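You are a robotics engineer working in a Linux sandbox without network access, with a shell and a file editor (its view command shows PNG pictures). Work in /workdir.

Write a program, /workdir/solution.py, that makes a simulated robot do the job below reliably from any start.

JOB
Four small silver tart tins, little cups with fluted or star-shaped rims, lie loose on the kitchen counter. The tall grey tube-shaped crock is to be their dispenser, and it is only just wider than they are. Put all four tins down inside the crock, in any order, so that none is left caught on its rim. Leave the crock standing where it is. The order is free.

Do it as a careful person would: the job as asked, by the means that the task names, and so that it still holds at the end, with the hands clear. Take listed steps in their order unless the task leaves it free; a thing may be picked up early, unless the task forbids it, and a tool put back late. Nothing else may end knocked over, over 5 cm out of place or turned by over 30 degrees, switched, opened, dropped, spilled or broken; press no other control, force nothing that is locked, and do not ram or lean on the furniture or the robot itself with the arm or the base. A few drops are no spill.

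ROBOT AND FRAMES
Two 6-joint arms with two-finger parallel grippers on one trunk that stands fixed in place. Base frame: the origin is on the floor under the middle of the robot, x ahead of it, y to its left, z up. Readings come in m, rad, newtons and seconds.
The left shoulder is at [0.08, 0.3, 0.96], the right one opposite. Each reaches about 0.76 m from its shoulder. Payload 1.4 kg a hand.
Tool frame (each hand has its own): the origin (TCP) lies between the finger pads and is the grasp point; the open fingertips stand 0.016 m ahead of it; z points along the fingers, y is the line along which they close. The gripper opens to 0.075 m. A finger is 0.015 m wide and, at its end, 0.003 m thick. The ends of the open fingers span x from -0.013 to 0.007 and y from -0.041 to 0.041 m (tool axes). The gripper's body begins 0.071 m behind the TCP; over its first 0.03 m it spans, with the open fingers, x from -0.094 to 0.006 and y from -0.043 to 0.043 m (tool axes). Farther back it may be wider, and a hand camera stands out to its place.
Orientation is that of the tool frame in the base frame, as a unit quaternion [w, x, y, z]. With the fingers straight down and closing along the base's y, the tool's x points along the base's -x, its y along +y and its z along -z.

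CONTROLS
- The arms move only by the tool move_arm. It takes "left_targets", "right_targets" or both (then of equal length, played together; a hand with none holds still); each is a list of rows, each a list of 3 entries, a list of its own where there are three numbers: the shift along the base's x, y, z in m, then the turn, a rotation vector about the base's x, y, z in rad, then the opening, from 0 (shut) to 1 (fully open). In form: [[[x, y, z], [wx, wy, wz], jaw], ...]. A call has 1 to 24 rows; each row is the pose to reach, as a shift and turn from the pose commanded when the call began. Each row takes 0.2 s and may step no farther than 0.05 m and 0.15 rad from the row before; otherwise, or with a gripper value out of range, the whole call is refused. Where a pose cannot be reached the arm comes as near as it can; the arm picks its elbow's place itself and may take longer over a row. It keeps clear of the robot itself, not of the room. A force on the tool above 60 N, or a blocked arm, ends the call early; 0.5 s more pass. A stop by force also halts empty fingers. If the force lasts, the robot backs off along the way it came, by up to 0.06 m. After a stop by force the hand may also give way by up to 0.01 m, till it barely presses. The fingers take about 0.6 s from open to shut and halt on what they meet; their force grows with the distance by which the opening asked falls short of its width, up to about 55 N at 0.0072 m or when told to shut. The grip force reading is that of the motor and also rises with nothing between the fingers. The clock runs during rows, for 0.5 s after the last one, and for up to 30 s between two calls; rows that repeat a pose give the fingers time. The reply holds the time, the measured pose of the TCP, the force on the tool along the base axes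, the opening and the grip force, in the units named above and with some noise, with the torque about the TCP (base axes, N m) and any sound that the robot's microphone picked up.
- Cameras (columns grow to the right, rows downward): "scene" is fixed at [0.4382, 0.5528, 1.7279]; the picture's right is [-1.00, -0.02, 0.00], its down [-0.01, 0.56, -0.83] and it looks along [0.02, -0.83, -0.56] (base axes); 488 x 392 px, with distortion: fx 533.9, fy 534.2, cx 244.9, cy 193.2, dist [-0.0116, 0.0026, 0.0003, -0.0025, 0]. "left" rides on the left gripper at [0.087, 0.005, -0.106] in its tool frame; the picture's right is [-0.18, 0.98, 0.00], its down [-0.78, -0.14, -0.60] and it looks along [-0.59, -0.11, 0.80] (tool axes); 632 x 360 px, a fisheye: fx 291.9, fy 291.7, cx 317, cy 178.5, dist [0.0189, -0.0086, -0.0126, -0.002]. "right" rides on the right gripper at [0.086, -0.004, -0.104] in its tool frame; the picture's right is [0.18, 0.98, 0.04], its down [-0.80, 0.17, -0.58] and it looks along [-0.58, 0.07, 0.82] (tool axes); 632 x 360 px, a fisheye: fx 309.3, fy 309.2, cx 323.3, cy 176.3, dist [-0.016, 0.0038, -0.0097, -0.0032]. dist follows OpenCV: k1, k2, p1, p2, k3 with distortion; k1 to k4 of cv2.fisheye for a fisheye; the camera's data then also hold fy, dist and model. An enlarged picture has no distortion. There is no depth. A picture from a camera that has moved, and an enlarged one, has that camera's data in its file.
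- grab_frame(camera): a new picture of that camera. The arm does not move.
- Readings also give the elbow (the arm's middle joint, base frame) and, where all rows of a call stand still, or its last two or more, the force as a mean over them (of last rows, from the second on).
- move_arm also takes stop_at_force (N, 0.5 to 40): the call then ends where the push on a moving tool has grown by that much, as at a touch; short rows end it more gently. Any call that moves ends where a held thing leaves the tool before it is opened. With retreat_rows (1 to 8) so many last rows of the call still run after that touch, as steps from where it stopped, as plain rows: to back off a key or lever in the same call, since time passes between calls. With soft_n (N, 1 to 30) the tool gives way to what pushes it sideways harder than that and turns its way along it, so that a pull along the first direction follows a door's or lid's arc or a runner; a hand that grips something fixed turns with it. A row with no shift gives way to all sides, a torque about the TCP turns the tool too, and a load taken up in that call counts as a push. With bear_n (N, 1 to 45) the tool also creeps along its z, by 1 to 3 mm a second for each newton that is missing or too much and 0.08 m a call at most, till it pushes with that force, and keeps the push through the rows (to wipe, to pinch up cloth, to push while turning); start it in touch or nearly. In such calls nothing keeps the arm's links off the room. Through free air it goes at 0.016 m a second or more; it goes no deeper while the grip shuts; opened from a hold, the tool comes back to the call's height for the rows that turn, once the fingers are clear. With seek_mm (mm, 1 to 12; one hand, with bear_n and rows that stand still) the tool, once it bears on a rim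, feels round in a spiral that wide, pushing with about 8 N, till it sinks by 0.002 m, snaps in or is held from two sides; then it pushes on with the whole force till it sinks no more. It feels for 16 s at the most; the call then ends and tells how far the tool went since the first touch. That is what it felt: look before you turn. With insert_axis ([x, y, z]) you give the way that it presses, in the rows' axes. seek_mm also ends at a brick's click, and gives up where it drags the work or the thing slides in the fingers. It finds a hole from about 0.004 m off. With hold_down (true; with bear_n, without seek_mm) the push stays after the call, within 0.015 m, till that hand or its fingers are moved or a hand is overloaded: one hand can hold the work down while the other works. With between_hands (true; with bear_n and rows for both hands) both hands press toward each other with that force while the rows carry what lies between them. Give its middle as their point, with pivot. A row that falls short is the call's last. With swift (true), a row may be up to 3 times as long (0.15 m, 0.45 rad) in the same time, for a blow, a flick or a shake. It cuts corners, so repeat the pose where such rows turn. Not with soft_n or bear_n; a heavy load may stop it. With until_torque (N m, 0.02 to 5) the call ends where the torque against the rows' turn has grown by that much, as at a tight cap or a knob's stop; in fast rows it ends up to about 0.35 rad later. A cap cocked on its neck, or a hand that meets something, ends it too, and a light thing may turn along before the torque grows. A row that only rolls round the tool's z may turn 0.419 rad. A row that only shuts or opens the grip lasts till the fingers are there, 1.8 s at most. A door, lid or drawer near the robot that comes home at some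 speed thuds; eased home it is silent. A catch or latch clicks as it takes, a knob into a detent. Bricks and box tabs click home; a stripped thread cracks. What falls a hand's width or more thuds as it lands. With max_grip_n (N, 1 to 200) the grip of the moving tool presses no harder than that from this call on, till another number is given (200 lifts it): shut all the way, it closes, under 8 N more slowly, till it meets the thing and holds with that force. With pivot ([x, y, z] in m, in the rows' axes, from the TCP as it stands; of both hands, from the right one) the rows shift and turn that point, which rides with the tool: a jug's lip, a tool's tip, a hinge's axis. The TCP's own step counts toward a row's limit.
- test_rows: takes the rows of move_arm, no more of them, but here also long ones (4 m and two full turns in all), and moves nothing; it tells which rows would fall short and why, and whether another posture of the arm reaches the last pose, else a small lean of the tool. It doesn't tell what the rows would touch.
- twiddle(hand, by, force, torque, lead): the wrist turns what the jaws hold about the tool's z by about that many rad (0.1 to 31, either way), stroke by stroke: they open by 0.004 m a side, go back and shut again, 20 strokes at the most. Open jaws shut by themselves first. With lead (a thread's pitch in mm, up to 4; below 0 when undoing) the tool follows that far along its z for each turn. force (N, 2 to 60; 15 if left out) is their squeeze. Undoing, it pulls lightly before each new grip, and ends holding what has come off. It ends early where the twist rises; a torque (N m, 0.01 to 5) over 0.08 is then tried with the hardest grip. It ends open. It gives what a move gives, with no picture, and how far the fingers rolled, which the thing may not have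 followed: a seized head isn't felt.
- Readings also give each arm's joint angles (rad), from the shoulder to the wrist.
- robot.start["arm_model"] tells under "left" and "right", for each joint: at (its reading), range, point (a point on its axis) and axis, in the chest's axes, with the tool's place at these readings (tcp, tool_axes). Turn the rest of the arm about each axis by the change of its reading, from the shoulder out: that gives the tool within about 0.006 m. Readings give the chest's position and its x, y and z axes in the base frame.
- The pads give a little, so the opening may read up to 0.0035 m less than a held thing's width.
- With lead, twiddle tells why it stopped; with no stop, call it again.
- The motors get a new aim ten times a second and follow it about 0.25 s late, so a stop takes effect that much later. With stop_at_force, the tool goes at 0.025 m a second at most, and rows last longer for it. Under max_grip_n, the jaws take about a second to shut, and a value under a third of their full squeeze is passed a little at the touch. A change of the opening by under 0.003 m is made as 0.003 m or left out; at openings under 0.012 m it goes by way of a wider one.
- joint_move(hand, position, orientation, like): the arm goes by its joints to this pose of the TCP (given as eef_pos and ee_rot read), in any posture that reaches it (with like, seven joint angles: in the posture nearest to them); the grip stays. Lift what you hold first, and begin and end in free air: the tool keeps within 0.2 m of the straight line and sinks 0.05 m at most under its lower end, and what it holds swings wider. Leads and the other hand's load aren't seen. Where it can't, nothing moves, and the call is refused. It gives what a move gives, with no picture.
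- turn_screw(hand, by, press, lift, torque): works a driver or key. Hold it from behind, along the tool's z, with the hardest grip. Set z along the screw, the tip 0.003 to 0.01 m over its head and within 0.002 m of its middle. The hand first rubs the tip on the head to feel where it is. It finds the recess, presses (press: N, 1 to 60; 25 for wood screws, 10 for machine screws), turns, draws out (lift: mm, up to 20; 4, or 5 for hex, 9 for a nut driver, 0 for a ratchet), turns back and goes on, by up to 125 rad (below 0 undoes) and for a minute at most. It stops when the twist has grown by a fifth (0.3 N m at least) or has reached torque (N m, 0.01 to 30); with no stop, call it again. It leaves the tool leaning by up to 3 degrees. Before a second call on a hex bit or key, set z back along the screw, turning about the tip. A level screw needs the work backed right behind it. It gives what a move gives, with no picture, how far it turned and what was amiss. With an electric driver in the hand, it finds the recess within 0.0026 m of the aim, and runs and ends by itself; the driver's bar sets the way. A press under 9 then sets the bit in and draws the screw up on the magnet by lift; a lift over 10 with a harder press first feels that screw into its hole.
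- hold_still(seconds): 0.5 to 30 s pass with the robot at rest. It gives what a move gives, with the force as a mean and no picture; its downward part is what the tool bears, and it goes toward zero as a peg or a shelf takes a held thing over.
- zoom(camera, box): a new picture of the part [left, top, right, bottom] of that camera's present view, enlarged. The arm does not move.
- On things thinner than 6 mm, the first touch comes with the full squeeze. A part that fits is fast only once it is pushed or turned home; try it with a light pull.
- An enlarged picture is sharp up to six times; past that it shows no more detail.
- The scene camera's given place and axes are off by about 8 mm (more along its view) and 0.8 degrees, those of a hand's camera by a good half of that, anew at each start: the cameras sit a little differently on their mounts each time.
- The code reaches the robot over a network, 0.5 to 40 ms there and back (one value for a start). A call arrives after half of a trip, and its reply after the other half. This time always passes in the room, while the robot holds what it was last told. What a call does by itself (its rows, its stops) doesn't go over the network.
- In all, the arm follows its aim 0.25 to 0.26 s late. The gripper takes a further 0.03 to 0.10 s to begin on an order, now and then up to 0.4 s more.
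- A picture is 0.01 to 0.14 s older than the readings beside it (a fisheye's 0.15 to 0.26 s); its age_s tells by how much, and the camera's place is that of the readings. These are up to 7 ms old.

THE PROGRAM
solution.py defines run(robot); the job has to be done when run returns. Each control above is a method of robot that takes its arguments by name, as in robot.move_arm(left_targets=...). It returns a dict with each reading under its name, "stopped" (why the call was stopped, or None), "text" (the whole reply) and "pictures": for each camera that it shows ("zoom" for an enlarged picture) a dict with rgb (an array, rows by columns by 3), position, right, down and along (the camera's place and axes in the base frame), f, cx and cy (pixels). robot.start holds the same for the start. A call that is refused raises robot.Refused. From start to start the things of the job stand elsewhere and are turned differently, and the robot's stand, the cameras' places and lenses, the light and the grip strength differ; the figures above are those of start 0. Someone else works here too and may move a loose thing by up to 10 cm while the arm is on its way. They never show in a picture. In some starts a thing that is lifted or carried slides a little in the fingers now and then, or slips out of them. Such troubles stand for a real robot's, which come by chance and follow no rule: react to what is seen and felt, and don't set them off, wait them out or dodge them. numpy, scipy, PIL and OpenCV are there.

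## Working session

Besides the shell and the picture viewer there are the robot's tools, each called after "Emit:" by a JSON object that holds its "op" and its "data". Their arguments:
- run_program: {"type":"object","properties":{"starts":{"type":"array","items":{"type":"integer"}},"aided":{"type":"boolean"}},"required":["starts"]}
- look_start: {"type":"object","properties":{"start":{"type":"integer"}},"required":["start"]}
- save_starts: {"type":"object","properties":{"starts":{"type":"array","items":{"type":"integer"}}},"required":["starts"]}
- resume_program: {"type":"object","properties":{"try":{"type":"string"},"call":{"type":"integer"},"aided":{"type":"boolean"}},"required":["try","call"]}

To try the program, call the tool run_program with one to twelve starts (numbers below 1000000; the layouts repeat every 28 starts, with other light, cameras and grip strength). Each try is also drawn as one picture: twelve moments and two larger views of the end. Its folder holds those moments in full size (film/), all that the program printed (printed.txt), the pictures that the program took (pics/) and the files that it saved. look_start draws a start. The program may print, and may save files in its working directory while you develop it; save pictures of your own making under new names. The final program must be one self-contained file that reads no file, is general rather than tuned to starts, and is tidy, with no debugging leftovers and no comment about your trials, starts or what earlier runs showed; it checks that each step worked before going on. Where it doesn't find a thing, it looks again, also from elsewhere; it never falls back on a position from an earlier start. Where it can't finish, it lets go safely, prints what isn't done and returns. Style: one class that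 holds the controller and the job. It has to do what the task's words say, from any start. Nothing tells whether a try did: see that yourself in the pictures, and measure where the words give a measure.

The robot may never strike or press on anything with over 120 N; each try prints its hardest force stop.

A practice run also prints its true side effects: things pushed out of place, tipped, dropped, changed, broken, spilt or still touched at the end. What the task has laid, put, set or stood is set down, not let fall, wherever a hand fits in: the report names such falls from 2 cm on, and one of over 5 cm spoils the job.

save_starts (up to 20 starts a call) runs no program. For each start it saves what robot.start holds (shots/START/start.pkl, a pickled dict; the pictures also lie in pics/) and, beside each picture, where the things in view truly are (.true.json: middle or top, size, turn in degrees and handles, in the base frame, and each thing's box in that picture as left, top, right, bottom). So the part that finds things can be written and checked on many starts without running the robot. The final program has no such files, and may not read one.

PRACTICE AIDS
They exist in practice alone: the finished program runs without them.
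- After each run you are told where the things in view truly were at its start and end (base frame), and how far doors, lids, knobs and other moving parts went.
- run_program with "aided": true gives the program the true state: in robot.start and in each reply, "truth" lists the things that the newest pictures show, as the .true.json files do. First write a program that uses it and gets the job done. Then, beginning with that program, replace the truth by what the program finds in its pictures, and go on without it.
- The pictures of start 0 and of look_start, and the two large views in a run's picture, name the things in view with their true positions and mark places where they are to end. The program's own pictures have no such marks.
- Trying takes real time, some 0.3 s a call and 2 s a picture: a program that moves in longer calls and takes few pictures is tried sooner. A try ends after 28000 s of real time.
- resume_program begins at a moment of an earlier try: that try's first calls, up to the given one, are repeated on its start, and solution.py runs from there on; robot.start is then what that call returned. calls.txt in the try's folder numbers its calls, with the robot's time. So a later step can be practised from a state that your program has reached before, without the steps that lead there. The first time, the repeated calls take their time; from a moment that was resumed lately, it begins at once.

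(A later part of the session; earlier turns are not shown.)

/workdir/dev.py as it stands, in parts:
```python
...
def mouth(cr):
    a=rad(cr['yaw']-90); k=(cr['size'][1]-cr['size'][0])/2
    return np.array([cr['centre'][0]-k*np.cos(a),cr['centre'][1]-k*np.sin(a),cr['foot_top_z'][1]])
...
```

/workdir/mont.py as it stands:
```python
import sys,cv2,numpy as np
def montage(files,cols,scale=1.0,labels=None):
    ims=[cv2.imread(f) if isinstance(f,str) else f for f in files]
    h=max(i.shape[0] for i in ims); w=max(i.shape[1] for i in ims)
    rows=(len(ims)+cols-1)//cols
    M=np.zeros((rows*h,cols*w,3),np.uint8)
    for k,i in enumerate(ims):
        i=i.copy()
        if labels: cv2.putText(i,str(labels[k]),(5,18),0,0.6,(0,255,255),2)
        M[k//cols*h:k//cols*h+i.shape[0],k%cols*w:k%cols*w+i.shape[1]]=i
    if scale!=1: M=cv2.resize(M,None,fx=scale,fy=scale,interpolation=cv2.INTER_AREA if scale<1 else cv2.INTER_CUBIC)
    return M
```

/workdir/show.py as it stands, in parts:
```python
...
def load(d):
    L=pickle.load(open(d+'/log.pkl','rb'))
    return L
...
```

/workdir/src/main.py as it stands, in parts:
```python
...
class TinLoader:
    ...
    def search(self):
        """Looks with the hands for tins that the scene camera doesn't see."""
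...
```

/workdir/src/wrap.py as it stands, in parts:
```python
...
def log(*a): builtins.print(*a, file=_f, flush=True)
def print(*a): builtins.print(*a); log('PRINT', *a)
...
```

```bash
cd /workdir && sed -n 335,648p src/main.py
```

```text
            stamp = np.zeros((2 * pad + 1, 2 * pad + 1, 2), np.float32)
            np.add.at(stamp, (rows, columns), direction_votes(ways))
            score = cv2.matchTemplate(field, stamp, cv2.TM_CCORR)
            which[score > best] = len(shapes)
            np.maximum(best, score, out=best)
            shapes.append((kind, axes, scale))
    found, eye = [], views[0].eye
    for _ in range(count):
        row, column = np.unravel_index(best.argmax(), best.shape)
        kind, axes, scale = shapes[which[row, column]]
        found.append((kind, frame(eye + (grid[row, column] - eye) / scale, plane[:3, :3] @ axes)))
        cv2.circle(best, (int(column), int(row)), min(30, len(best) // 8), -1, -1)
    return found


def find_near(view, thing, width, reach, doubt=0.08):
    """The best match for a thing within reach of where it is expected; nearer ones are preferred."""
    guesses = [(thing.kind, thing.pose)] + likely_rims([view], thing.pose, reach, [thing.kind], width, doubt, 4)
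    found = [fit_thing(view, kind, guess, width) for kind, guess in guesses]
    return max(found, key=lambda seen: (seen.quality > SURE, seen.quality - 3 * apart(seen, thing)))


def shows_inside(view, thing):
    """False for a rim so nearly edge-on that any straight line would match it."""
    return axis(thing.pose) @ unit(view.eye - origin(thing.pose)) > 0.37


def find_askew(view, thing, width, reach):
    """As find_near, for a tin that may lean any way. None if it isn't there."""
    for tilt in sorted(product(np.radians([0, -18, 18, -36, 36]), repeat=2), key=norm)[:21]:
        guess = SimpleNamespace(kind=thing.kind, pose=thing.pose @ frame(axes=turn([*tilt, 0])))
        if shows_inside(view, guess):
            seen = find_near(view, guess, width, reach, 0.12)
            if seen.quality > SURE and shows_inside(view, seen):
                return seen
    return None


def apart(thing, other):
    return norm(origin(thing.pose) - origin(other.pose))


# Arms

def make_arm(name, start):
    model, chest = start["arm_model"][name], np.array(start["chest position"])
    points, axes = np.array(model["point"]) + chest, np.array(model["axis"])
    base = np.r_[points[0, :2], points[1, 2]]
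    wrist = points[6] + axes[6] * ((points[5] - points[6]) @ axes[6])
    upper, fore, link = points[3] - points[1], points[4] - points[3], wrist - points[4]
    return SimpleNamespace(
        name=name, base=base, shoulder=norm(points[1] - base), upper=norm(upper), fore=norm(fore), link=norm(link),
        wrist=np.array(model["tool_axes"]) @ (wrist - chest - model["tcp"]),
        most_fold=np.arccos(unit(fore) @ unit(link)) - model["at"][4] + model["range"][4][1],
        most_bend=np.ptp(model["range"][5]) / 2, most_roll=model["range"][6][1],
        opening=WIDE, lag=np.zeros(3), mount=None, lean=np.eye(3), load=None, taken_at=None)


def hand_pose(point, heading, tilt, roll):
    """The pads are at the point, and the fingers lean from straight down toward the heading by tilt."""
    return frame(point, turn(heading * UP) @ DOWN @ turn([0, -tilt, 0]) @ turn(roll * UP)) @ frame(-PADS)


def posture_of(arm, pose):
    """The arm's swing about its base, the TCP's place in the swung frame and the wrist's pitch, bend and roll."""
    swing = bearing(place(pose, arm.wrist) - arm.base)
    local = inv(frame(arm.base, turn(swing * UP))) @ pose
    return np.r_[swing, origin(local), Rotation.from_matrix(DOWN @ local[:3, :3]).as_euler("YXZ")]


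def pose_of(arm, posture):
    local = frame(posture[1:4], DOWN @ Rotation.from_euler("YXZ", posture[4:]).as_matrix())
    return frame(arm.base, turn(posture[0] * UP)) @ local


def spare(arm, pose):
    """How far (rad) the arm is from full stretch and the wrist from full fold; below zero it is out of reach."""
    pitch = posture_of(arm, pose)[4]
    wrist = place(pose, arm.wrist) - arm.base
    out, up = norm(wrist[:2]) - arm.shoulder + arm.link * np.sin(pitch), wrist[2] + arm.link * np.cos(pitch)
    span = np.hypot(out, up)
    if not 0.12 < span < arm.upper + arm.fore:
        return -1.0
    stretch = (arm.upper + arm.fore - span) / np.interp(-pitch, (0.9, 1.15), (0.2, 0.05))
    rise = np.arctan2(up, out) - np.arccos((span ** 2 + arm.fore ** 2 - arm.upper ** 2) / (2 * span * arm.fore))
    return min(stretch, arm.most_fold - rise - np.pi / 2 - pitch)


def drawn_in(arm, pose, margin):
    """The pose tilted and brought nearer to the arm's base as far as it takes to have that margin to spare."""
    outward = level(origin(pose) - arm.base)
    most = max(0, (origin(pose) - arm.base) @ outward - EASY_REACH)
    for tilt in np.arange(0, 0.7, 0.006):
        option = shifted(turned(pose, turn(tilt * np.cross(outward, UP)), origin(pose)), -min(tilt / 3, most) * outward)
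        if spare(arm, option) > margin:
            return option
    return pose


def raised(arm, pose, height):
    return drawn_in(arm, shifted(pose, (height - pose[2, 3]) * UP), AMPLE)


def path_between(arm, start, goal, count):
    """Poses that swing the hand from start to goal, nowhere nearer to the joints' limits than at its ends."""
    margin = min(spare(arm, start), spare(arm, goal), AMPLE) - 0.01
    postures = np.linspace(posture_of(arm, start), posture_of(arm, goal), count + 1)
    return [drawn_in(arm, pose_of(arm, posture), margin) for posture in postures]


def backed_off(pose, distance):
    return shifted(pose, -distance * axis(pose))


def tilt_of(pose):
    return np.arccos(np.clip(-pose[2, 2], -1, 1))


def steepest_pose(arm, point, heading, roll, least_tilt=WALL_SLOPE, margin=ENOUGH):
    """The least tilted pose in which the hand can come to a point along its fingers, or None."""
    for tilt in np.arange(least_tilt, MOST_TILT, np.radians(2)):
        pose = hand_pose(point, heading, tilt, roll)
        wrist_spare = [arm.most_bend, arm.most_roll] - np.abs(posture_of(arm, pose)[5:])
        wanted = np.interp(tilt, (SAFE_TILT, MOST_TILT), (margin, SCANT))
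        if min(spare(arm, pose), spare(arm, backed_off(pose, 0.06)), *wrist_spare) > wanted:
            return pose
    return None


class TinLoader:
    """The controller and the job. A step that doesn't work raises RuntimeError."""

    def __init__(self, robot):
        self.robot = robot
        self.readings = robot.start
        self.arms = [make_arm(name, robot.start) for name in ("left", "right")]
        picture = robot.start["pictures"]["scene"]
        self.scene = make_view(picture, camera_pose(picture))
        self.scene_shift = np.zeros(3)
        self.width = USUAL_WIDTH
        self.counter = None
        self.crock = None
        self.tins = []
        self.glimpses = []
        self.inside = 0

    # Moving

    def pose(self, arm):
        w, x, y, z = self.readings[arm.name + "_ee_rot"]
        return frame(self.readings[arm.name + "_eef_pos"], Rotation.from_quat([x, y, z, w]).as_matrix())

    def opening(self, arm):
        return self.readings[arm.name + "_opening"]

    def travel_height(self):
        if self.counter is None:
            return self.arms[0].base[2] + 0.09
        return self.counter + CROCK_HEIGHT * self.width + 0.075

    def play(self, arm, steps, **options):
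        """Plays steps (shift, turn). A command that has run ahead of a held-up hand is taken back."""
        start = origin(self.pose(arm))
        strain = arm.lag - np.clip(arm.lag, *FREE_LAG)
        rows = [[(shift - strain * (index + 1) / len(steps)).tolist(), rotation.tolist(), arm.opening / WIDE]
                for index, (shift, rotation) in enumerate(steps)]
        self.readings = self.robot.move_arm(**{arm.name + "_targets": rows}, **options)
        arm.lag = arm.lag + start + rows[-1][0] - origin(self.pose(arm))
        if self.readings["stopped"]:
            arm.lag = np.zeros(3)
            raise RuntimeError(self.readings["stopped"])

    def move(self, arm, goal, pace=1.0):
        """Swings the hand to a pose. The way from the measured pose is added to the command, which takes out sag."""
        for _ in range(6):
            start = self.pose(arm)
            rough = path_between(arm, start, goal, 8)
            longest = max(max(norm(origin(b) - origin(a)) / 0.04, norm(turn_between(a, b)) / 0.12)
                          for a, b in zip(rough, rough[1:]))
            path = path_between(arm, start, goal, int(8 * longest / pace) + 1)[1:]
            poses = path[:20] + path[:20][-1:]
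            self.play(arm, [(origin(pose) - origin(start), turn_between(start, pose)) for pose in poses])
            if len(path) <= 20 and norm(origin(goal) - origin(self.pose(arm))) < 0.02:
                return
        raise RuntimeError(f"the {arm.name} hand doesn't get to its goal")

    def set_jaws(self, arm, opening, climb=0.0):
        arm.opening = opening
        self.play(arm, [(share * climb * UP, np.zeros(3)) for share in [0.5] + 6 * [1]], max_grip_n=GRIP_FORCE)

    def rise(self, arm):
        """Lifts the hand to travel height; from near the counter it first backs out from under a tin's rim."""
        if self.counter is not None and self.pose(arm)[2, 3] < self.counter + 0.05:
            self.move(arm, drawn_in(arm, shifted(backed_off(self.pose(arm), 0.03), 0.02 * UP), ENOUGH), 0.4)
        pose = self.pose(arm)
        if pose[2, 3] < self.travel_height() - 0.02:
            nearer = shifted(pose, 0.01 * level(arm.base - origin(pose)))
            self.move(arm, raised(arm, nearer, self.travel_height()), 0.7)

    def travel(self, arm, goal):
        """Takes the hand to a pose over the tops of the things, with the other arm out of the way."""
        for other in self.arms:
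            if other is not arm:
                self.park(other)
        self.rise(arm)
        self.move(arm, goal)

    def park(self, arm, swing=1.2):
        heading = swing * np.sign(arm.base[1])
        pose = hand_pose(arm.base + turn(heading * UP) @ [EASY_REACH, 0, 0], heading, 0.2, 0)
        goal = raised(arm, pose, self.travel_height())
        if norm(origin(goal) - origin(self.pose(arm))) > 0.075:
            self.rise(arm)
            self.move(arm, goal)

    def close_in(self, arm, aim, tolerance):
        """Comes along the fingers, in ever shorter steps, to the pose that aim gives anew each time.

        The hand backs off where it is far beside its line or held up. False as soon as aim gives no pose."""
        last_steps, stand_off = 0, 1
        for _ in range(16):
            goal = aim()
            if goal is None:
                return False
            gap = place(inv(goal), origin(self.pose(arm)))
            ahead, aside = -gap[2], norm(gap[:2])
            if ahead < 0.003 + 0.0015 * last_steps and aside < tolerance + 0.0007 * last_steps:
                return True
            held_up = stand_off <= 0 and ahead > 0.009
            stand_off = np.interp(ahead, (-0.004, 0, 0.016, 0.136), (-0.004, 0, 0, 0.06))
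            if held_up or aside > 0.01:
                stand_off = max(stand_off, 0.02)
            last_steps += stand_off <= 0
            self.move(arm, backed_off(goal, stand_off), 0.7 if stand_off > 0.04 else 0.4)
        raise RuntimeError("the hand doesn't come to rest on its aim")

    # Looking with the scene camera

    def scene_view(self, middle, factor):
        whole = np.array(self.scene.free.shape[::-1])
        part = whole // factor
        corner = np.clip(middle - part // 2, 0, whole - part)
        box = [int(value) for value in (*corner, *(corner + part))]
        picture = self.robot.zoom(camera="scene", box=box)["pictures"]["zoom"]
        return make_view(picture, camera_pose(picture))

    def scene_things(self, tiles, middle, reach, kinds, doubt, count):
        """Yields the likeliest things with their rim within reach of a point, each checked in an enlarged picture."""
        for kind, pose in likely_rims(tiles, frame(middle), reach, kinds, self.width, doubt, count):
            depth, span = (1, 4.2) if kind == CROCK else (0, 2.4)
            centre = origin(pose) - depth * self.width * UP
            pixels = span * self.width * self.scene.f / norm(centre - self.scene.eye)
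            view = self.scene_view(project(self.scene, centre), np.clip(len(self.scene.free) / pixels, 1, 6))
            guesses = likely_rims([view], pose, 0.02, kinds, self.width, 0.04, 2)
            yield max((fit_thing(view, *guess, self.width) for guess in guesses), key=lambda seen: seen.quality)

    def stand(self, thing, ground):
        """Slides a thing along the scene camera's line of sight till it stands at the height of its ground."""
        ray = origin(thing.pose) - self.scene.eye
        height = ground + self.width * (CROCK_HEIGHT if thing.kind == CROCK else TIN_HEIGHT)
        upright = turn(bearing(thing.pose[:3, 0]) * UP)
        thing.pose = frame(self.scene.eye + self.scene_shift + ray * (height - self.scene.eye[2]) / ray[2], upright)

    def survey(self):
        """With the arms aside, finds the crock, the tins on the counter and any that lies on the crock's rim."""
        for swing in (1.2, 0.8, 1.5):
            for arm in self.arms:
                self.park(arm, swing)
            whole = np.array(self.scene.free.shape[::-1])
            tiles = [self.scene_view(whole * share, 2.75) for share in product((0, 0.5, 1), repeat=2)]
            crocks = self.scene_things(tiles, (*AHEAD, self.travel_height() - 0.06), AROUND, [CROCK], 0.15, 5)
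            crock = next((seen for seen in crocks if seen.quality > SURE), None)
            if crock:
                break
        else:
            raise RuntimeError("the crock isn't in sight")
        top = origin(crock.pose) + TIN_HEIGHT * self.width * UP
        tall = CROCK_HEIGHT * self.width
        found = [*self.scene_things(tiles, (*AHEAD, top[2] - tall), AROUND, TIN_WAVES, 0, TIN_COUNT + 3),
                 *self.scene_things(tiles, top, 0.06, TIN_WAVES, 0, 1)]
        if self.counter is None:
            self.measure(crock)
        self.stand(crock, self.counter)
        for seen in found:
            on_rim = seen.quality > SURE and norm(origin(seen.pose) - top) < 0.6 * tall
            self.stand(seen, crock.pose[2, 3] if on_rim else self.counter)
        self.crock, self.tins = crock, []
        self.note_tins(found)
        self.glimpses = [origin(seen.pose) for seen in found
                         if POSSIBLE < seen.quality <= SURE and apart(seen, crock) < 0.45]

    def note_tins(self, found):
        for seen in found:
            offset = origin(seen.pose) - origin(self.crock.pose)
            outside = norm(offset[:2]) > CROCK_RADIUS * self.width or offset[2] > 0
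            if seen.quality > SURE and outside and all(apart(seen, tin) > 0.75 * self.width for tin in self.tins):
                self.tins.append(seen)

    # Looking with the hands' cameras

    def hand_picture(self, arm):
        rows, columns = np.shape(self.robot.start["pictures"][arm.name]["rgb"])[:2]
        box = [(columns - rows) // 2, 0, (columns + rows) // 2, rows]
        return self.robot.zoom(camera=arm.name, box=box)["pictures"]["zoom"]

    def calibrate(self, arm):
        picture = self.hand_picture(arm)
        mount, quality = find_mount(picture, inv(self.pose(arm)) @ camera_pose(picture), self.opening(arm))
        if quality < SURE:
            raise RuntimeError(f"the {arm.name} camera doesn't show its fingers")
        arm.mount = mount

    def true_pose(self, arm):
        """The tool's pose, with the lean that its readings miss."""
```

```bash
cd /workdir && grep -v "^  t=" runs/022_start282/out.txt | cut -c1-220 | head -80; ls runs/022_start282 runs/022_start282/film; cat tmock.py
```

```text
 pic 19 LOC kind 0 q 0.79 [646, 33, 956] err [20, -4, -20] true [625, 37, 976] lean [2.  0.1 0. ] 
 pic 20 LOC kind 0 q 0.86 [637, 33, 969] err [12, -4, -7] true [625, 37, 976] lean [ 1.7 -0.3  0. ] 
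MEASURE 0.06146568840519402 0.8522430588826306 0.06282973621103118 0.845
SURVEY 21 [(0, 0.68, [626, 42, 980]), (6, 0.93, [559, -81, 870]), (10, 0.96, [603, -179, 870]), (6, 0.89, [414, -29, 870]), (5, 0.92, [441, 166, 870])] glimpses []
PICK left kind 5 [441, 166, 870] roll 90 tilt 26 heading -19 cost 0.06
 pic 21 LOC kind 5 q 0.87 [438, 174, 878] err [-2, 8, 14] true [440, 166, 864] lean [ 0.2 -0.9  0. ] 
   GAP pick ahead 169.5 fwd 52.2 side -12.1 tilt 26
 pic 22 LOC kind 5 q 0.80 [437, 176, 872] err [-3, 10, 8] true [440, 166, 864] lean [ 1.  -0.2 -0. ] 
   GAP pick ahead 69.5 fwd 2.7 side -1.4 tilt 26
 pic 23 LOC kind 5 q 0.79 [438, 174, 870] err [-2, 8, 6] true [440, 166, 864] lean [ 0.8 -0.1 -0. ] 
   GAP pick ahead 28.2 fwd 1.3 side 0.6 tilt 26
 pic 24 LOC kind 5 q 0.77 [438, 174, 869] err [-2, 8, 5] true [440, 166, 864] lean [ 1.1 -0.4 -0. ] 
   GAP pick ahead 8.7 fwd -0.4 side 0.2 tilt 26
 pic 25 LOC kind 5 q 0.75 [438, 173, 868] err [-2, 7, 4] true [440, 166, 864] lean [ 1.1 -0.6 -0. ] 
   GAP pick ahead -0.7 fwd -4.3 side 0.8 tilt 26
 pic 26 LOC kind 0 q 0.85 [626, 42, 981] err [0, 4, 5] true [625, 37, 976] lean [ 1.2 -0.4 -0. ] load q 0.84 [2, 24, 15] [-0.    0.45 -0.89] err [-2, 6, 3] true [590, 58, 1058]
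   GAP deliver ahead 70.4 fwd -6.8 side 41.4 tilt 34
 pic 27 LOC kind 0 q 0.86 [624, 40, 982] err [-1, 3, 6] true [625, 37, 976] lean [ 1.4 -0.4 -0. ] load q 0.81 [2, 24, 15] [ 0.    0.45 -0.89] err [-2, 5, 4] true [600, 6, 1024]
   GAP deliver ahead 25.8 fwd 1.0 side -0.4 tilt 34
 pic 28 LOC kind 0 q 0.85 [626, 41, 982] err [0, 4, 6] true [625, 37, 976] lean [ 1.3 -0.5 -0. ] load q 0.80 [2, 24, 15] [-0.    0.45 -0.89] err [-1, 8, 5] true [608, 0, 1006]
   GAP deliver ahead 6.8 fwd -1.2 side -1.4 tilt 34
 pic 29 LOC kind 0 q 0.85 [626, 42, 981] err [0, 5, 5] true [625, 37, 976] lean [ 1.2 -0.7 -0. ] load q 0.81 [2, 24, 15] [-0.01  0.44 -0.9 ] err [-1, 8, 5] true [613, -2, 1004]
   GAP deliver ahead 1.8 fwd 2.5 side -2.1 tilt 34
 pic 30 LOC kind 0 q 0.87 [625, 42, 982] err [-1, 5, 6] true [625, 37, 976] lean [ 1.4 -0.2 -0. ] 
PICK left kind 6 [414, -29, 870] roll 90 tilt 26 heading -43 cost 0.06
 pic 31 LOC kind 6 q 0.87 [408, -15, 876] err [-4, 15, 12] true [412, -30, 864] lean [2.5 0.  0. ] 
   GAP pick ahead 172.3 fwd 56.1 side -9.0 tilt 26
 pic 32 LOC kind 6 q 0.82 [413, -20, 871] err [1, 10, 7] true [412, -30, 864] lean [ 1.9 -0.3  0. ] 
   GAP pick ahead 74.2 fwd -3.1 side -0.3 tilt 26
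 pic 33 LOC kind 6 q 0.82 [413, -23, 871] err [1, 7, 7] true [412, -30, 864] lean [ 1.9 -0.3  0. ] 
   GAP pick ahead 27.3 fwd -8.1 side 1.8 tilt 26
 pic 34 LOC kind 6 q 0.80 [413, -24, 871] err [1, 6, 7] true [412, -30, 864] lean [ 1.9 -0.5  0. ] 
   GAP pick ahead 7.3 fwd 0.3 side 0.7 tilt 26
 pic 35 LOC kind 6 q 0.82 [413, -25, 870] err [1, 5, 6] true [412, -30, 864] lean [ 1.8 -0.5  0. ] 
   GAP pick ahead 1.2 fwd 3.1 side 0.1 tilt 26
 pic 36 LOC kind 0 q 0.84 [627, 44, 981] err [2, 7, 5] true [625, 37, 976] lean [ 1.3 -0.1  0. ] load q 0.84 [2, 24, 16] [ 0.04  0.45 -0.89] err [-1, 9, 4] true [580, 51, 1052]
   GAP deliver ahead 81.9 fwd -6.9 side -6.1 tilt 34
 pic 37 LOC kind 0 q 0.85 [627, 43, 982] err [1, 6, 6] true [625, 37, 976] lean [ 1.3 -0.5  0. ] load q 0.83 [2, 24, 17] [ 0.04  0.46 -0.89] err [-2, 9, 4] true [616, 43, 1018]
   GAP deliver ahead 32.7 fwd 2.4 side 1.7 tilt 34
 pic 38 LOC kind 0 q 0.81 [627, 43, 981] err [1, 6, 5] true [625, 37, 976] lean [ 1.4 -0.3  0. ] load q 0.81 [2, 24, 17] [ 0.04  0.46 -0.89] err [-1, 9, 4] true [625, 37, 996]
   GAP deliver ahead 9.8 fwd 0.1 side 0.7 tilt 34
 pic 39 LOC kind 0 q 0.78 [627, 43, 981] err [1, 5, 5] true [625, 37, 976] lean [ 1.3 -0.3  0. ] load q 0.82 [2, 24, 16] [ 0.04  0.46 -0.89] err [-1, 9, 5] true [630, 35, 986]
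   GAP deliver ahead -1.5 fwd -1.7 side 1.6 tilt 34
 pic 40 LOC kind 0 q 0.88 [626, 42, 982] err [0, 5, 6] true [625, 37, 976] lean [ 1.2 -0.5  0. ] 
PICK right kind 10 [603, -179, 870] roll -90 tilt 26 heading 13 cost 0.33
 pic 42 LOC kind 10 q 0.76 [596, -178, 885] err [-5, 5, 21] true [601, -183, 864] lean [-0.3  3.1  0. ] 
   GAP pick ahead 166.4 fwd 44.9 side 1.5 tilt 26
 pic 43 LOC kind 10 q 0.62 [595, -179, 877] err [-6, 4, 13] true [601, -183, 864] lean [-0.2  4.2  0. ] 
   GAP pick ahead 67.0 fwd 7.9 side -1.3 tilt 26
 pic 44 LOC kind 10 q 0.66 [598, -181, 875] err [-3, 2, 11] true [601, -183, 864] lean [-0.5  4.2 -0. ] 
   GAP pick ahead 30.4 fwd 1.9 side -4.1 tilt 26
 pic 45 LOC kind 10 q 0.81 [600, -182, 875] err [-1, 1, 11] true [601, -183, 864] lean [-0.9  3.  -0. ] 
   GAP pick ahead 5.1 fwd -7.8 side -3.0 tilt 26
 pic 46 LOC kind 10 q 0.75 [600, -183, 875] err [-1, 0, 11] true [601, -183, 864] lean [-0.9  2.9 -0. ] 
   GAP pick ahead -0.9 fwd 1.1 side 0.4 tilt 26
 pic 47 LOC kind 0 q 0.77 [622, 45, 991] err [-4, 7, 15] true [625, 37, 976] lean [-2.3  3.  -0.1] load q 0.72 [2, -24, 17] [-0.07 -0.47 -0.88] err [-7, 3, 14] true [601, 14, 1042]
   GAP deliver ahead 63.3 fwd 7.9 side 9.5 tilt 44
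 pic 48 LOC kind 0 q 0.81 [620, 45, 991] err [-5, 7, 15] true [625, 37, 976] lean [-2.1  3.  -0.1] load q 0.71 [2, -24, 16] [-0.07 -0.47 -0.88] err [-8, 4, 14] true [613, 32, 1006]
   GAP deliver ahead 22.6 fwd -2.5 side 0.2 tilt 44
 pic 49 LOC kind 0 q 0.84 [621, 44, 992] err [-5, 6, 16] true [625, 37, 976] lean [-2.1  3.1 -0.1] load q 0.74 [2, -24, 17] [-0.07 -0.47 -0.88] err [-8, 4, 15] true [627, 41, 993]
   GAP deliver ahead 1.5 fwd -0.4 side -1.0 tilt 44
 pic 50 LOC kind 0 q 0.89 [620, 45, 992] err [-5, 8, 16] true [625, 37, 976] lean [-1.9  2.8 -0.1] 
PICK right kind 6 [559, -81, 870] roll -90 tilt 26 heading 24 cost 0.30
 pic 51 LOC kind 6 q 0.62 [552, -85, 885] err [-4, 3, 21] true [556, -88, 864] lean [-1.3  2.3  0. ] 
   GAP pick ahead 165.5 fwd 45.9 side -7.4 tilt 26
 pic 52 LOC kind 6 q 0.58 [551, -86, 877] err [-5, 2, 13] true [556, -88, 864] lean [-1.6  3.5  0. ] 
   GAP pick ahead 75.1 fwd 9.1 side -1.4 tilt 26
 pic 53 LOC kind 6 q 0.62 [553, -85, 876] err [-3, 3, 12] true [556, -88, 864] lean [-1.  3.  0.] 
   GAP pick ahead 31.9 fwd -2.4 side 0.6 tilt 26
 pic 54 LOC kind 6 q 0.68 [554, -85, 875] err [-2, 3, 11] true [556, -88, 864] lean [-0.8  2.9  0. ] 
   GAP pick ahead 7.8 fwd -5.2 side -0.3 tilt 26
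 pic 55 LOC kind 6 q 0.67 [554, -86, 875] err [-2, 2, 11] true [556, -88, 864] lean [-0.6  3.   0. ] 
   GAP pick ahead 0.2 fwd -0.4 side -0.5 tilt 26
 pic 56 LOC kind 0 q 0.81 [620, 45, 990] err [-5, 7, 14] true [625, 37, 976] lean [-2.   2.6 -0. ] load q 0.75 [2, -23, 16] [-0.07 -0.46 -0.88] err [-8, 3, 15] true [593, 16, 1045]
   GAP deliver ahead 68.8 fwd 6.4 side 3.8 tilt 44
 pic 57 LOC kind 0 q 0.78 [620, 45, 991] err [-5, 7, 15] true [625, 37, 976] lean [-2.   3.1 -0. ] load q 0.72 [2, -23, 16] [-0.07 -0.46 -0.88] err [-9, 3, 14] true [613, 31, 1008]
   GAP deliver ahead 24.1 fwd -2.5 side 1.2 tilt 44
 pic 58 LOC kind 0 q 0.83 [620, 44, 992] err [-5, 7, 16] true [625, 37, 976] lean [-2.1  3.2 -0. ] load q 0.72 [2, -23, 16] [-0.07 -0.46 -0.88] err [-9, 4, 15] true [626, 42, 997]
   GAP deliver ahead 4.3 fwd 2.0 side -2.2 tilt 44
 pic 59 LOC kind 0 q 0.83 [621, 43, 992] err [-4, 5, 16] true [625, 37, 976] lean [-2.1  3.1 -0. ] load q 0.73 [2, -23, 16] [-0.07 -0.46 -0.88] err [-8, 2, 14] true [627, 43, 993]
runs/022_start282:
calls.txt
film
film.png
log.pkl
out.txt
pics
printed.txt
solution.py

runs/022_start282/film:
00_0s.png
01_12s.png
02_35s.png
03_47s.png
04_62s.png
05_73s.png
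06_96s.png
07_108s.png
08_120s.png
09_133s.png
10_167s.png
11_177s.png
import sys,json,pickle,time
sys.path.insert(0,'src')
import main
from main import *
from dev import mouth
deg=np.degrees
main.find_askew=lambda *a:None
main.cover=lambda *a:None
main.likely_rims=lambda *a:[]
class Mock:
    Refused=ValueError
    def __init__(s,d): s.start=d; s.st=dict(d); s.rec=[]
    def move_arm(s,**kw):
        h='left' if 'left_targets' in kw else 'right'; arm=J.arms[h=='right']; P=J.pose(arm); prev=P
        for sh,ro,jaw in kw[h+'_targets']:
            Q=frame(origin(P)+sh,turn(ro)@P[:3,:3])
            assert norm(origin(Q)-origin(prev))<0.05 and norm(turn_between(prev,Q))<0.15,(norm(origin(Q)-origin(prev)),norm(turn_between(prev,Q)))
            prev=Q; c=place(Q,HAND[:,:3]); low=c[:,2]-HAND[:,3]
            near=norm(c[:,:2]-M[:2],axis=1)<0.12
            s.rec.append((spare(arm,Q),low[near].min(initial=9)-M[2],low.min()-Z0,sys._getframe(3).f_code.co_name))
            s.st['time']+=0.2
        assert len(kw[h+'_targets'])<=24
        s.st['time']+=0.5
        s.st[h+'_eef_pos']=origin(Q); s.st[h+'_ee_rot']=np.roll(Rotation.from_matrix(Q[:3,:3]).as_quat(),1); s.st[h+'_opening']=max(0.003,jaw*WIDE); s.st['stopped']=None
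        return dict(s.st)
class Job(TinLoader):
    def look(s,arm): arm.mount=np.eye(4)
    def locate(s,*a): pass
for s in map(int,sys.argv[1:]) if sys.argv[1:] else range(28):
    t=json.load(open(f'shots/{s}/pics/000_scene.true.json'))['things']
    d=pickle.load(open(f'shots/{s}/start.pkl','rb'))
    cr=[x for x in t if 'crock' in x['name']][0]; M=mouth(cr); Z0=cr['foot_top_z'][0]
    R=Mock(d); J=Job(R); t0=time.time()
    for a in J.arms: J.park(a)
    J.crock=SimpleNamespace(kind=0,pose=frame(M))
    J.measure(J.crock)
    J.width=cr['size'][2]/2.085; J.counter=Z0
    J.tins=[SimpleNamespace(kind=6,pose=frame(x['centre'][:2]+[x['foot_top_z'][1]])) for x in t if x['name']=='tart tin']
    while J.tins: J.load_next_tin()
    tt=R.st['time']; J.search()
    for a in J.arms: J.park(a)
    out={}
    for sp,cl,low,n in R.rec: out[n]=np.minimum(out.get(n,9),[sp,cl,low])
    print('%2d'%s,' '.join('%s %.2f/%s'%(n[:6],v[0],'%.0f'%(v[1]*1000) if v[1]<1 else '-') for n,v in out.items()),'t %.0f cpu %.1f'%(tt,time.time()-t0))
```

```bash
cd /workdir && python3 show.py 4 022_start282 '^(30|40|50|6[0-1]) .*deliver' 020_start296 'deliver$' && python3 - <<'E'
import pickle
for d in ['020_start296','020_start298']:
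    L=pickle.load(open(f'runs/{d}/log.pkl','rb'))
    print([(i,e['tag']) for i,e in enumerate(L) if 'deliver' in e['tag']])
E
```

```text
[(25, 'leftz:deliver/close_in'), (26, 'leftz:deliver/close_in'), (27, 'leftz:deliver/close_in'), (28, 'leftz:deliver/close_in'), (29, 'leftz:deliver/close_in'), (30, 'leftz:deliver'), (36, 'leftz:deliver/close_in'), (37, 'leftz:deliver/close_in'), (38, 'leftz:deliver/close_in'), (39, 'leftz:deliver/close_in'), (40, 'leftz:deliver'), (46, 'leftz:deliver/close_in'), (47, 'leftz:deliver/close_in'), (48, 'leftz:deliver/close_in'), (49, 'leftz:deliver/close_in'), (50, 'leftz:deliver'), (57, 'rightz:deliver/close_in'), (58, 'rightz:deliver/close_in'), (59, 'rightz:deliver/close_in'), (60, 'rightz:deliver/close_in'), (61, 'rightz:deliver')]
[(25, 'rightz:deliver/close_in'), (26, 'rightz:deliver/close_in'), (27, 'rightz:deliver/close_in'), (28, 'rightz:deliver/close_in'), (29, 'rightz:deliver'), (35, 'rightz:deliver/close_in'), (36, 'rightz:deliver/close_in'), (37, 'rightz:deliver/close_in'), (38, 'rightz:deliver/close_in'), (39, 'rightz:deliver'), (48, 'rightz:deliver/close_in'), (49, 'rightz:deliver/close_in'), (50, 'rightz:deliver/close_in'), (51, 'rightz:deliver/close_in'), (52, 'rightz:deliver'), (58, 'rightz:deliver/close_in'), (59, 'rightz:deliver/close_in'), (60, 'rightz:deliver/close_in'), (61, 'rightz:deliver/close_in'), (62, 'rightz:deliver')]
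```

View /workdir/v/z.jpg

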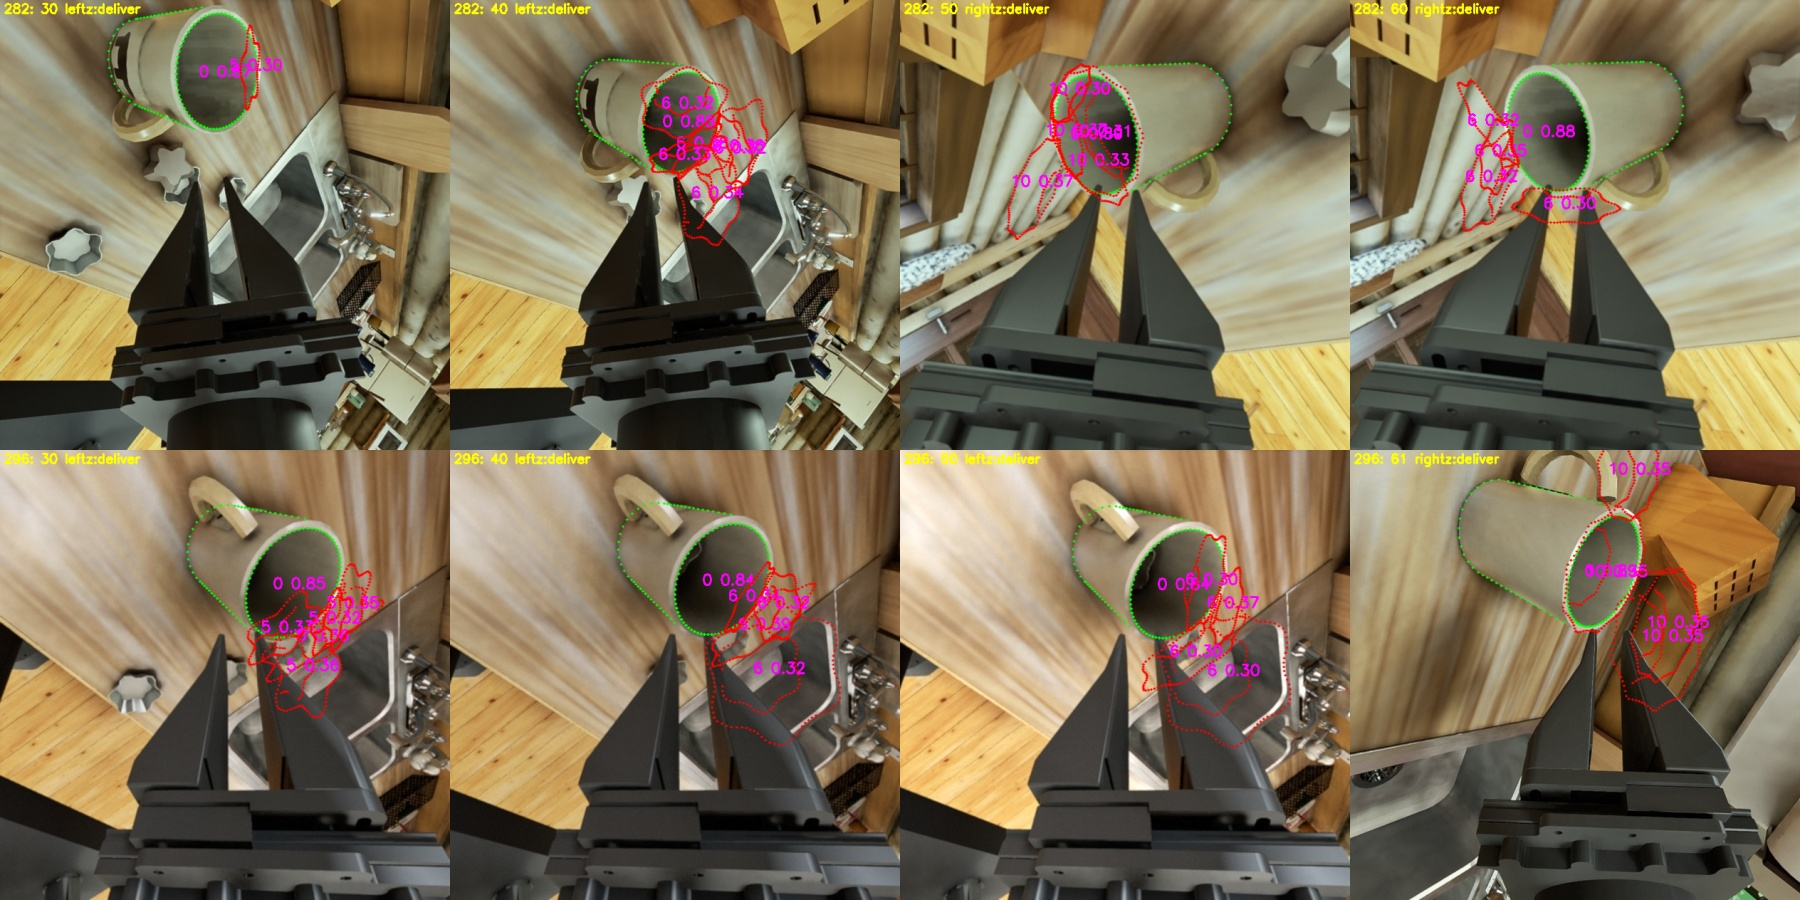

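```bash
cd /workdir && for d in 022_start282 022_start291 022_start306 020_start296 020_start298; do echo == $d; grep -E "set_jaws|SURVEY|PRINT|sound|hear" runs/$d/out.txt | grep -v pick/set_jaws | cut -c1-260; done; python3 show.py 4 022_start282 '^(7[0-9]|8[0-9]) scene' 022_start306 '^(29|30|31|4[0-9]) ' 
```

```text
== 022_start282
SURVEY 21 [(0, 0.68, [626, 42, 980]), (6, 0.93, [559, -81, 870]), (10, 0.96, [603, -179, 870]), (6, 0.89, [414, -29, 870]), (5, 0.92, [441, 166, 870])] glimpses []
  t=50.2 deliver/set_jaws left n=7 d=[0, 0, 0] rot=0 at [586, 15, 1005] err [1, -1, -3] F [-2.7, 1.0, -0.7] open 0.0141 
  t=51.5 deliver left n=4 d=[-9, 5, 30] rot=2 at [580, 20, 1019] err [2, 0, -16] F [0.2, -0.7, -2.9] open 0.0141 ['heard: thud']
  t=83.0 deliver/set_jaws left n=7 d=[0, 0, 0] rot=0 at [600, 53, 991] err [-1, -1, 0] F [-0.7, -0.1, 0.4] open 0.0137 ['heard: thud']
  t=125.3 deliver/set_jaws right n=7 d=[0, 0, 0] rot=0 at [593, 32, 1006] err [0, 0, 1] F [-1.9, -1.1, -0.2] open 0.0143 
  t=154.1 deliver/set_jaws right n=7 d=[0, 0, 0] rot=0 at [595, 33, 1005] err [1, 1, 1] F [-5.0, -3.8, -1.8] open 0.0145 
SURVEY 79 [(0, 0.66, [626, 42, 980])] glimpses []
PRINT All four tins are down inside the crock.
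PRINT time 169 cpu 47 pics 79
== 022_start291
SURVEY 21 [(0, 0.89, [631, -20, 1003]), (6, 0.88, [509, -96, 887]), (5, 0.82, [467, 196, 887]), (10, 0.9, [601, -169, 887]), (6, 0.82, [425, 37, 887])] glimpses []
  t=49.7 deliver/set_jaws right n=7 d=[0, 0, 0] rot=0 at [598, 5, 1028] err [0, 0, 0] F [0.3, 1.9, 0.5] open 0.0143 
  t=51.1 deliver right n=4 d=[-7, -4, 30] rot=1 at [593, 1, 1046] err [2, 0, -12] F [3.0, 0.9, -0.2] open 0.0143 ['heard: thud']
  t=52.4 deliver right n=4 d=[-37, -21, 32] rot=1 at [557, -22, 1082] err [1, -1, 4] F [1.5, -0.6, 0.3] open 0.0143 ['heard: thud, thud']
  t=82.1 deliver/set_jaws right n=7 d=[0, 0, 0] rot=0 at [616, -34, 1017] err [0, 0, 0] F [-6.4, -3.4, -2.2] open 0.0146 
  t=114.2 deliver/set_jaws right n=7 d=[0, 0, 0] rot=0 at [614, -34, 1014] err [0, 1, 0] F [-4.5, -2.5, -2.0] open 0.0146 
  t=150.6 deliver/set_jaws right n=7 d=[0, 0, 0] rot=0 at [613, -31, 1016] err [0, -1, 0] F [0.0, -0.3, -0.9] open 0.014 
SURVEY 79 [(0, 0.89, [631, -20, 1003])] glimpses []
PRINT All four tins are down inside the crock.
PRINT time 163 cpu 47 pics 79
== 022_start306
SURVEY 21 [(0, 0.95, [562, -25, 1026]), (6, 0.85, [411, -95, 910]), (5, 0.88, [568, 109, 910]), (6, 0.86, [439, -226, 910])] glimpses []
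  t=50.2 deliver/set_jaws right n=7 d=[0, 0, 0] rot=0 at [518, -5, 1045] err [0, 0, 0] F [-1.3, -0.7, -1.2] open 0.0139 
PRINT Trouble at 53 s: the tin hasn't gone down into the crock
  t=58.8 let_go/set_jaws right n=7 d=[0, 0, 3] rot=0 at [475, -28, 1095] err [0, 0, -1] F [-1.9, -1.7, -3.3] open 0.0271 
SURVEY 49 [(0, 0.56, [561, -22, 1026]), (5, 0.88, [568, 109, 910]), (6, 0.85, [439, -226, 910]), (6, 0.89, [546, 13, 1045])] glimpses []
  t=97.9 deliver/close_in right n=5 d=[27, 8, -41] rot=2 at [521, -50, 1062] err [-2, 1, 2] F [-4.0, -2.9, -2.4] open 0.004 ['heard: thud']
  t=102.8 deliver/set_jaws right n=7 d=[0, 0, 0] rot=0 at [540, -45, 1030] err [1, 0, 1] F [0.4, 0.7, 0.4] open 0.0139 
  t=144.4 deliver/set_jaws left n=7 d=[0, 0, 0] rot=0 at [543, -21, 1021] err [1, -1, 1] F [-5.0, 3.5, -3.1] open 0.0139 
PRINT Trouble at 166 s: the tin isn't where it was
  t=168.9 let_go/set_jaws left n=7 d=[0, 0, 3] rot=0 at [177, 604, 1101] err [-1, -2, -3] F [0.6, 0.5, -0.8] open 0.0271 
SURVEY 89 [(0, 0.93, [561, -25, 1026]), (10, 0.59, [570, -177, 910])] glimpses []
  t=209.4 deliver/set_jaws right n=7 d=[0, 0, 0] rot=0 at [541, -37, 1029] err [0, 0, -5] F [1.0, -0.2, 1.1] open 0.0142 
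SURVEY 117 [(0, 0.93, [561, -25, 1026])] glimpses []
PRINT Not done: 3 of 4 tins were seen to go into the crock; no other was found.
PRINT time 273 cpu 75 pics 124
== 020_start296
SURVEY 20 [(0, 0.92, [594, 127, 1000]), (6, 0.85, [426, 33, 886]), (6, 0.83, [536, -25, 886]), (10, 0.74, [636, -36, 886]), (5, 0.79, [457, 236, 886])] glimpses []
  t=51.8 deliver/set_jaws left n=7 d=[0, 0, 0] rot=0 at [590, 123, 998] err [3, -1, -1] F [1.9, -1.6, 2.0] open 0.0144 
  t=85.0 deliver/set_jaws left n=7 d=[0, 0, 0] rot=0 at [584, 123, 1003] err [0, 0, 0] F [-1.1, -1.1, 0.5] open 0.0135 ['heard: thud']
  t=117.5 deliver/set_jaws left n=7 d=[0, 0, 0] rot=0 at [586, 125, 1007] err [0, 0, -1] F [-3.8, 1.1, -1.3] open 0.014 
  t=159.4 deliver/set_jaws right n=7 d=[0, 0, 0] rot=0 at [582, 111, 1010] err [1, 0, 0] F [-1.0, -0.1, 0.3] open 0.0139 
SURVEY 79 [(0, 0.93, [594, 127, 1000])] glimpses []
PRINT All four tins are down inside the crock.
PRINT time 172 cpu 47 pics 79
== 020_start298
SURVEY 20 [(0, 0.87, [633, -38, 1028]), (10, 0.88, [625, -213, 913]), (6, 0.83, [516, -35, 913]), (6, 0.9, [528, -187, 913]), (5, 0.8, [445, 108, 913])] glimpses []
  t=50.2 deliver/set_jaws right n=7 d=[0, 0, 0] rot=0 at [609, -27, 1039] err [0, 0, 0] F [-4.8, -2.3, -1.7] open 0.0144 
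  t=82.9 deliver/set_jaws right n=7 d=[0, 0, 0] rot=0 at [612, -34, 1038] err [0, 0, 0] F [-6.2, -3.8, -3.6] open 0.0141 
  t=123.6 deliver/set_jaws right n=7 d=[0, 0, 0] rot=0 at [606, -28, 1038] err [1, 0, 1] F [-6.0, -3.7, -2.4] open 0.0137 
  t=154.2 deliver/set_jaws right n=7 d=[0, 0, 0] rot=0 at [611, -34, 1043] err [1, 1, 1] F [-4.8, -4.2, -2.0] open 0.0141 
SURVEY 80 [(0, 0.86, [633, -37, 1028])] glimpses []
PRINT All four tins are down inside the crock.
PRINT time 170 cpu 48 pics 80
```

View /workdir/v/z.jpg

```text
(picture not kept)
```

```bash
cd /workdir && python3 - <<'E'
import pickle,glob,json,numpy as np,re
from dev import mouth
np.set_printoptions(precision=3,suppress=True)
R={}
for d in glob.glob('shots/*'):
    s=int(d.split('/')[1]); p=pickle.load(open(d+'/start.pkl','rb'))['pictures']['scene']
    t=json.load(open(f'{d}/pics/000_scene.true.json'))['things']
    cr=[x for x in t if 'crock' in x['name']]
    R[s]=(np.array(p['position']),mouth(cr[0]) if cr else None,sum(x['name']=='tart tin' for x in t))
for s in sorted(R,key=lambda s:(s%28,s)): print(s%28,s,*R[s])
Q={}
for d in sorted(glob.glob('runs/01[4-9]*')+glob.glob('runs/02*')):
    try: T=open(d+'/out.txt').read()
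    except: continue
    m=re.search(r'SURVEY \d+ \[\(0, (\S+),',T)
    if m: Q.setdefault(int(d.split('start')[1])%28,[]).append(float(m[1]))
print(sorted(Q.items()))
E
```

```text
0 0 [0.438 0.553 1.728] [ 0.556 -0.445  0.993] 4
0 28 [0.384 0.661 1.574] [ 0.556 -0.445  0.993] 4
1 1 [ 0.4   -0.728  1.519] [ 0.547 -0.045  1.022] 4
1 29 [ 0.548 -0.918  1.872] [ 0.547 -0.045  1.022] 4
2 2 [0.143 0.381 1.725] [0.625 0.037 0.976] 4
2 30 [ 0.568 -0.543  1.651] [0.625 0.037 0.976] 4
3 3 [ 0.706 -0.878  1.821] [0.569 0.034 1.04 ] 4
3 31 [0.579 0.541 1.738] [0.569 0.034 1.04 ] 4
4 4 [ 0.614 -0.676  2.021] [0.662 0.07  0.968] 4
4 32 [ 0.801 -0.611  1.532] [0.662 0.07  0.968] 4
5 5 [0.184 0.433 1.791] [ 0.675 -0.024  1.012] 4
5 33 [ 0.695 -0.641  1.627] [ 0.675 -0.024  1.012] 4
6 6 [ 0.143 -0.516  1.686] [0.641 0.139 1.017] 4
6 34 [ 0.755 -0.611  1.593] [0.641 0.139 1.017] 4
7 7 [ 0.59  -0.534  1.61 ] [0.499 0.053 0.967] 4
7 35 [ 0.657 -0.357  1.713] [0.499 0.053 0.967] 4
8 8 [ 0.538 -0.655  1.641] [0.639 0.067 1.014] 4
8 36 [ 0.717 -0.534  1.714] [0.639 0.067 1.014] 4
9 9 [0.116 0.47  1.643] [ 0.667 -0.002  0.978] 4
9 37 [ 0.147 -0.371  1.715] [ 0.667 -0.002  0.978] 4
10 10 [ 0.577 -0.694  1.485] [0.663 0.048 0.976] 4
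10 38 [ 0.836 -0.557  1.534] [0.663 0.048 0.976] 4
11 11 [ 0.188 -0.529  1.704] [ 0.636 -0.02   1.004] 4
11 39 [ 0.263 -0.606  1.657] [ 0.636 -0.02   1.004] 4
12 12 [0.665 0.646 1.55 ] [ 0.695 -0.005  0.973] 4
13 13 [0.796 0.763 1.963] [0.671 0.027 1.013] 4
14 14 [ 0.17  -0.492  1.712] [0.571 0.041 1.017] 4
15 15 [0.178 0.369 1.718] [0.632 0.053 0.966] 4
16 16 [ 0.238 -0.419  1.753] [0.604 0.124 0.987] 4
17 17 [ 0.562 -0.487  1.732] [0.662 0.123 0.989] 4
18 18 [ 0.594 -0.624  1.655] [ 0.639 -0.023  1.013] 4
19 19 [0.843 0.85  1.823] [0.652 0.026 1.006] 4
20 20 [ 0.33  -0.631  1.611] [0.68  0.128 1.   ] 4
21 21 [ 0.033 -0.573  2.083] [ 0.613 -0.02   1.022] 4
22 22 [ 0.459 -0.541  1.739] [0.586 0.089 1.005] 4
23 23 [0.079 0.37  1.683] [0.652 0.124 0.98 ] 4
24 24 [ 0.201 -0.488  1.759] [ 0.652 -0.078  1.016] 4
25 25 [0.484 0.523 1.717] [0.606 0.052 0.997] 4
26 26 [0.76  0.576 2.075] [ 0.565 -0.034  1.011] 4
27 27 [0.703 0.445 1.639] [0.548 0.041 0.961] 4
[(1, [0.9, 0.9]), (2, [0.69, 0.68, 0.68]), (4, [0.84]), (6, [0.93]), (7, [0.89]), (8, [0.89]), (10, [0.91]), (11, [0.89, 0.89, 0.89]), (12, [0.93]), (14, [0.86, 0.96, 0.93]), (15, [0.87]), (16, [0.92]), (18, [0.87]), (19, [0.94]), (20, [0.9, 0.88, 0.87]), (21, [0.89]), (22, [0.93]), (23, [0.83, 0.88, 0.9, 0.87, 0.87, 0.89, 0.87, 0.86]), (24, [0.94]), (25, [0.89]), (26, [0.95, 0.95, 0.95]), (27, [0.91])]
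```

Emit:
{"op": "save_starts", "data": {"starts": [1000,1001,1002,1003,1004,1005,1006,1007,1008,1009,1010,1011,1012,1013,1014,1015,1016,1017,1018,1019]}}

```text
shots/1000: start.pkl, pics/000_scene.true.json, pics/000_right.true.json, pics/000_left.true.json
shots/1001: start.pkl, pics/000_scene.true.json, pics/000_right.true.json, pics/000_left.true.json
shots/1002: start.pkl, pics/000_scene.true.json, pics/000_right.true.json, pics/000_left.true.json
shots/1003: start.pkl, pics/000_scene.true.json, pics/000_right.true.json, pics/000_left.true.json
shots/1004: start.pkl, pics/000_scene.true.json, pics/000_right.true.json, pics/000_left.true.json
shots/1005: start.pkl, pics/000_scene.true.json, pics/000_right.true.json, pics/000_left.true.json
shots/1006: start.pkl, pics/000_scene.true.json, pics/000_right.true.json, pics/000_left.true.json
shots/1007: start.pkl, pics/000_scene.true.json, pics/000_right.true.json, pics/000_left.true.json
shots/1008: start.pkl, pics/000_scene.true.json, pics/000_right.true.json, pics/000_left.true.json
shots/1009: start.pkl, pics/000_scene.true.json, pics/000_right.true.json, pics/000_left.true.json
shots/1010: start.pkl, pics/000_scene.true.json, pics/000_right.true.json, pics/000_left.true.json
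shots/1011: start.pkl, pics/000_scene.true.json, pics/000_right.true.json, pics/000_left.true.json
shots/1012: start.pkl, pics/000_scene.true.json, pics/000_right.true.json, pics/000_left.true.json
shots/1013: start.pkl, pics/000_scene.true.json, pics/000_right.true.json, pics/000_left.true.json
shots/1014: start.pkl, pics/000_scene.true.json, pics/000_right.true.json, pics/000_left.true.json
shots/1015: start.pkl, pics/000_scene.true.json, pics/000_right.true.json, pics/000_left.true.json
shots/1016: start.pkl, pics/000_scene.true.json, pics/000_right.true.json, pics/000_left.true.json
shots/1017: start.pkl, pics/000_scene.true.json, pics/000_right.true.json, pics/000_left.true.json
shots/1018: start.pkl, pics/000_scene.true.json, pics/000_right.true.json, pics/000_left.true.json
shots/1019: start.pkl, pics/000_scene.true.json, pics/000_right.true.json, pics/000_left.true.json
```

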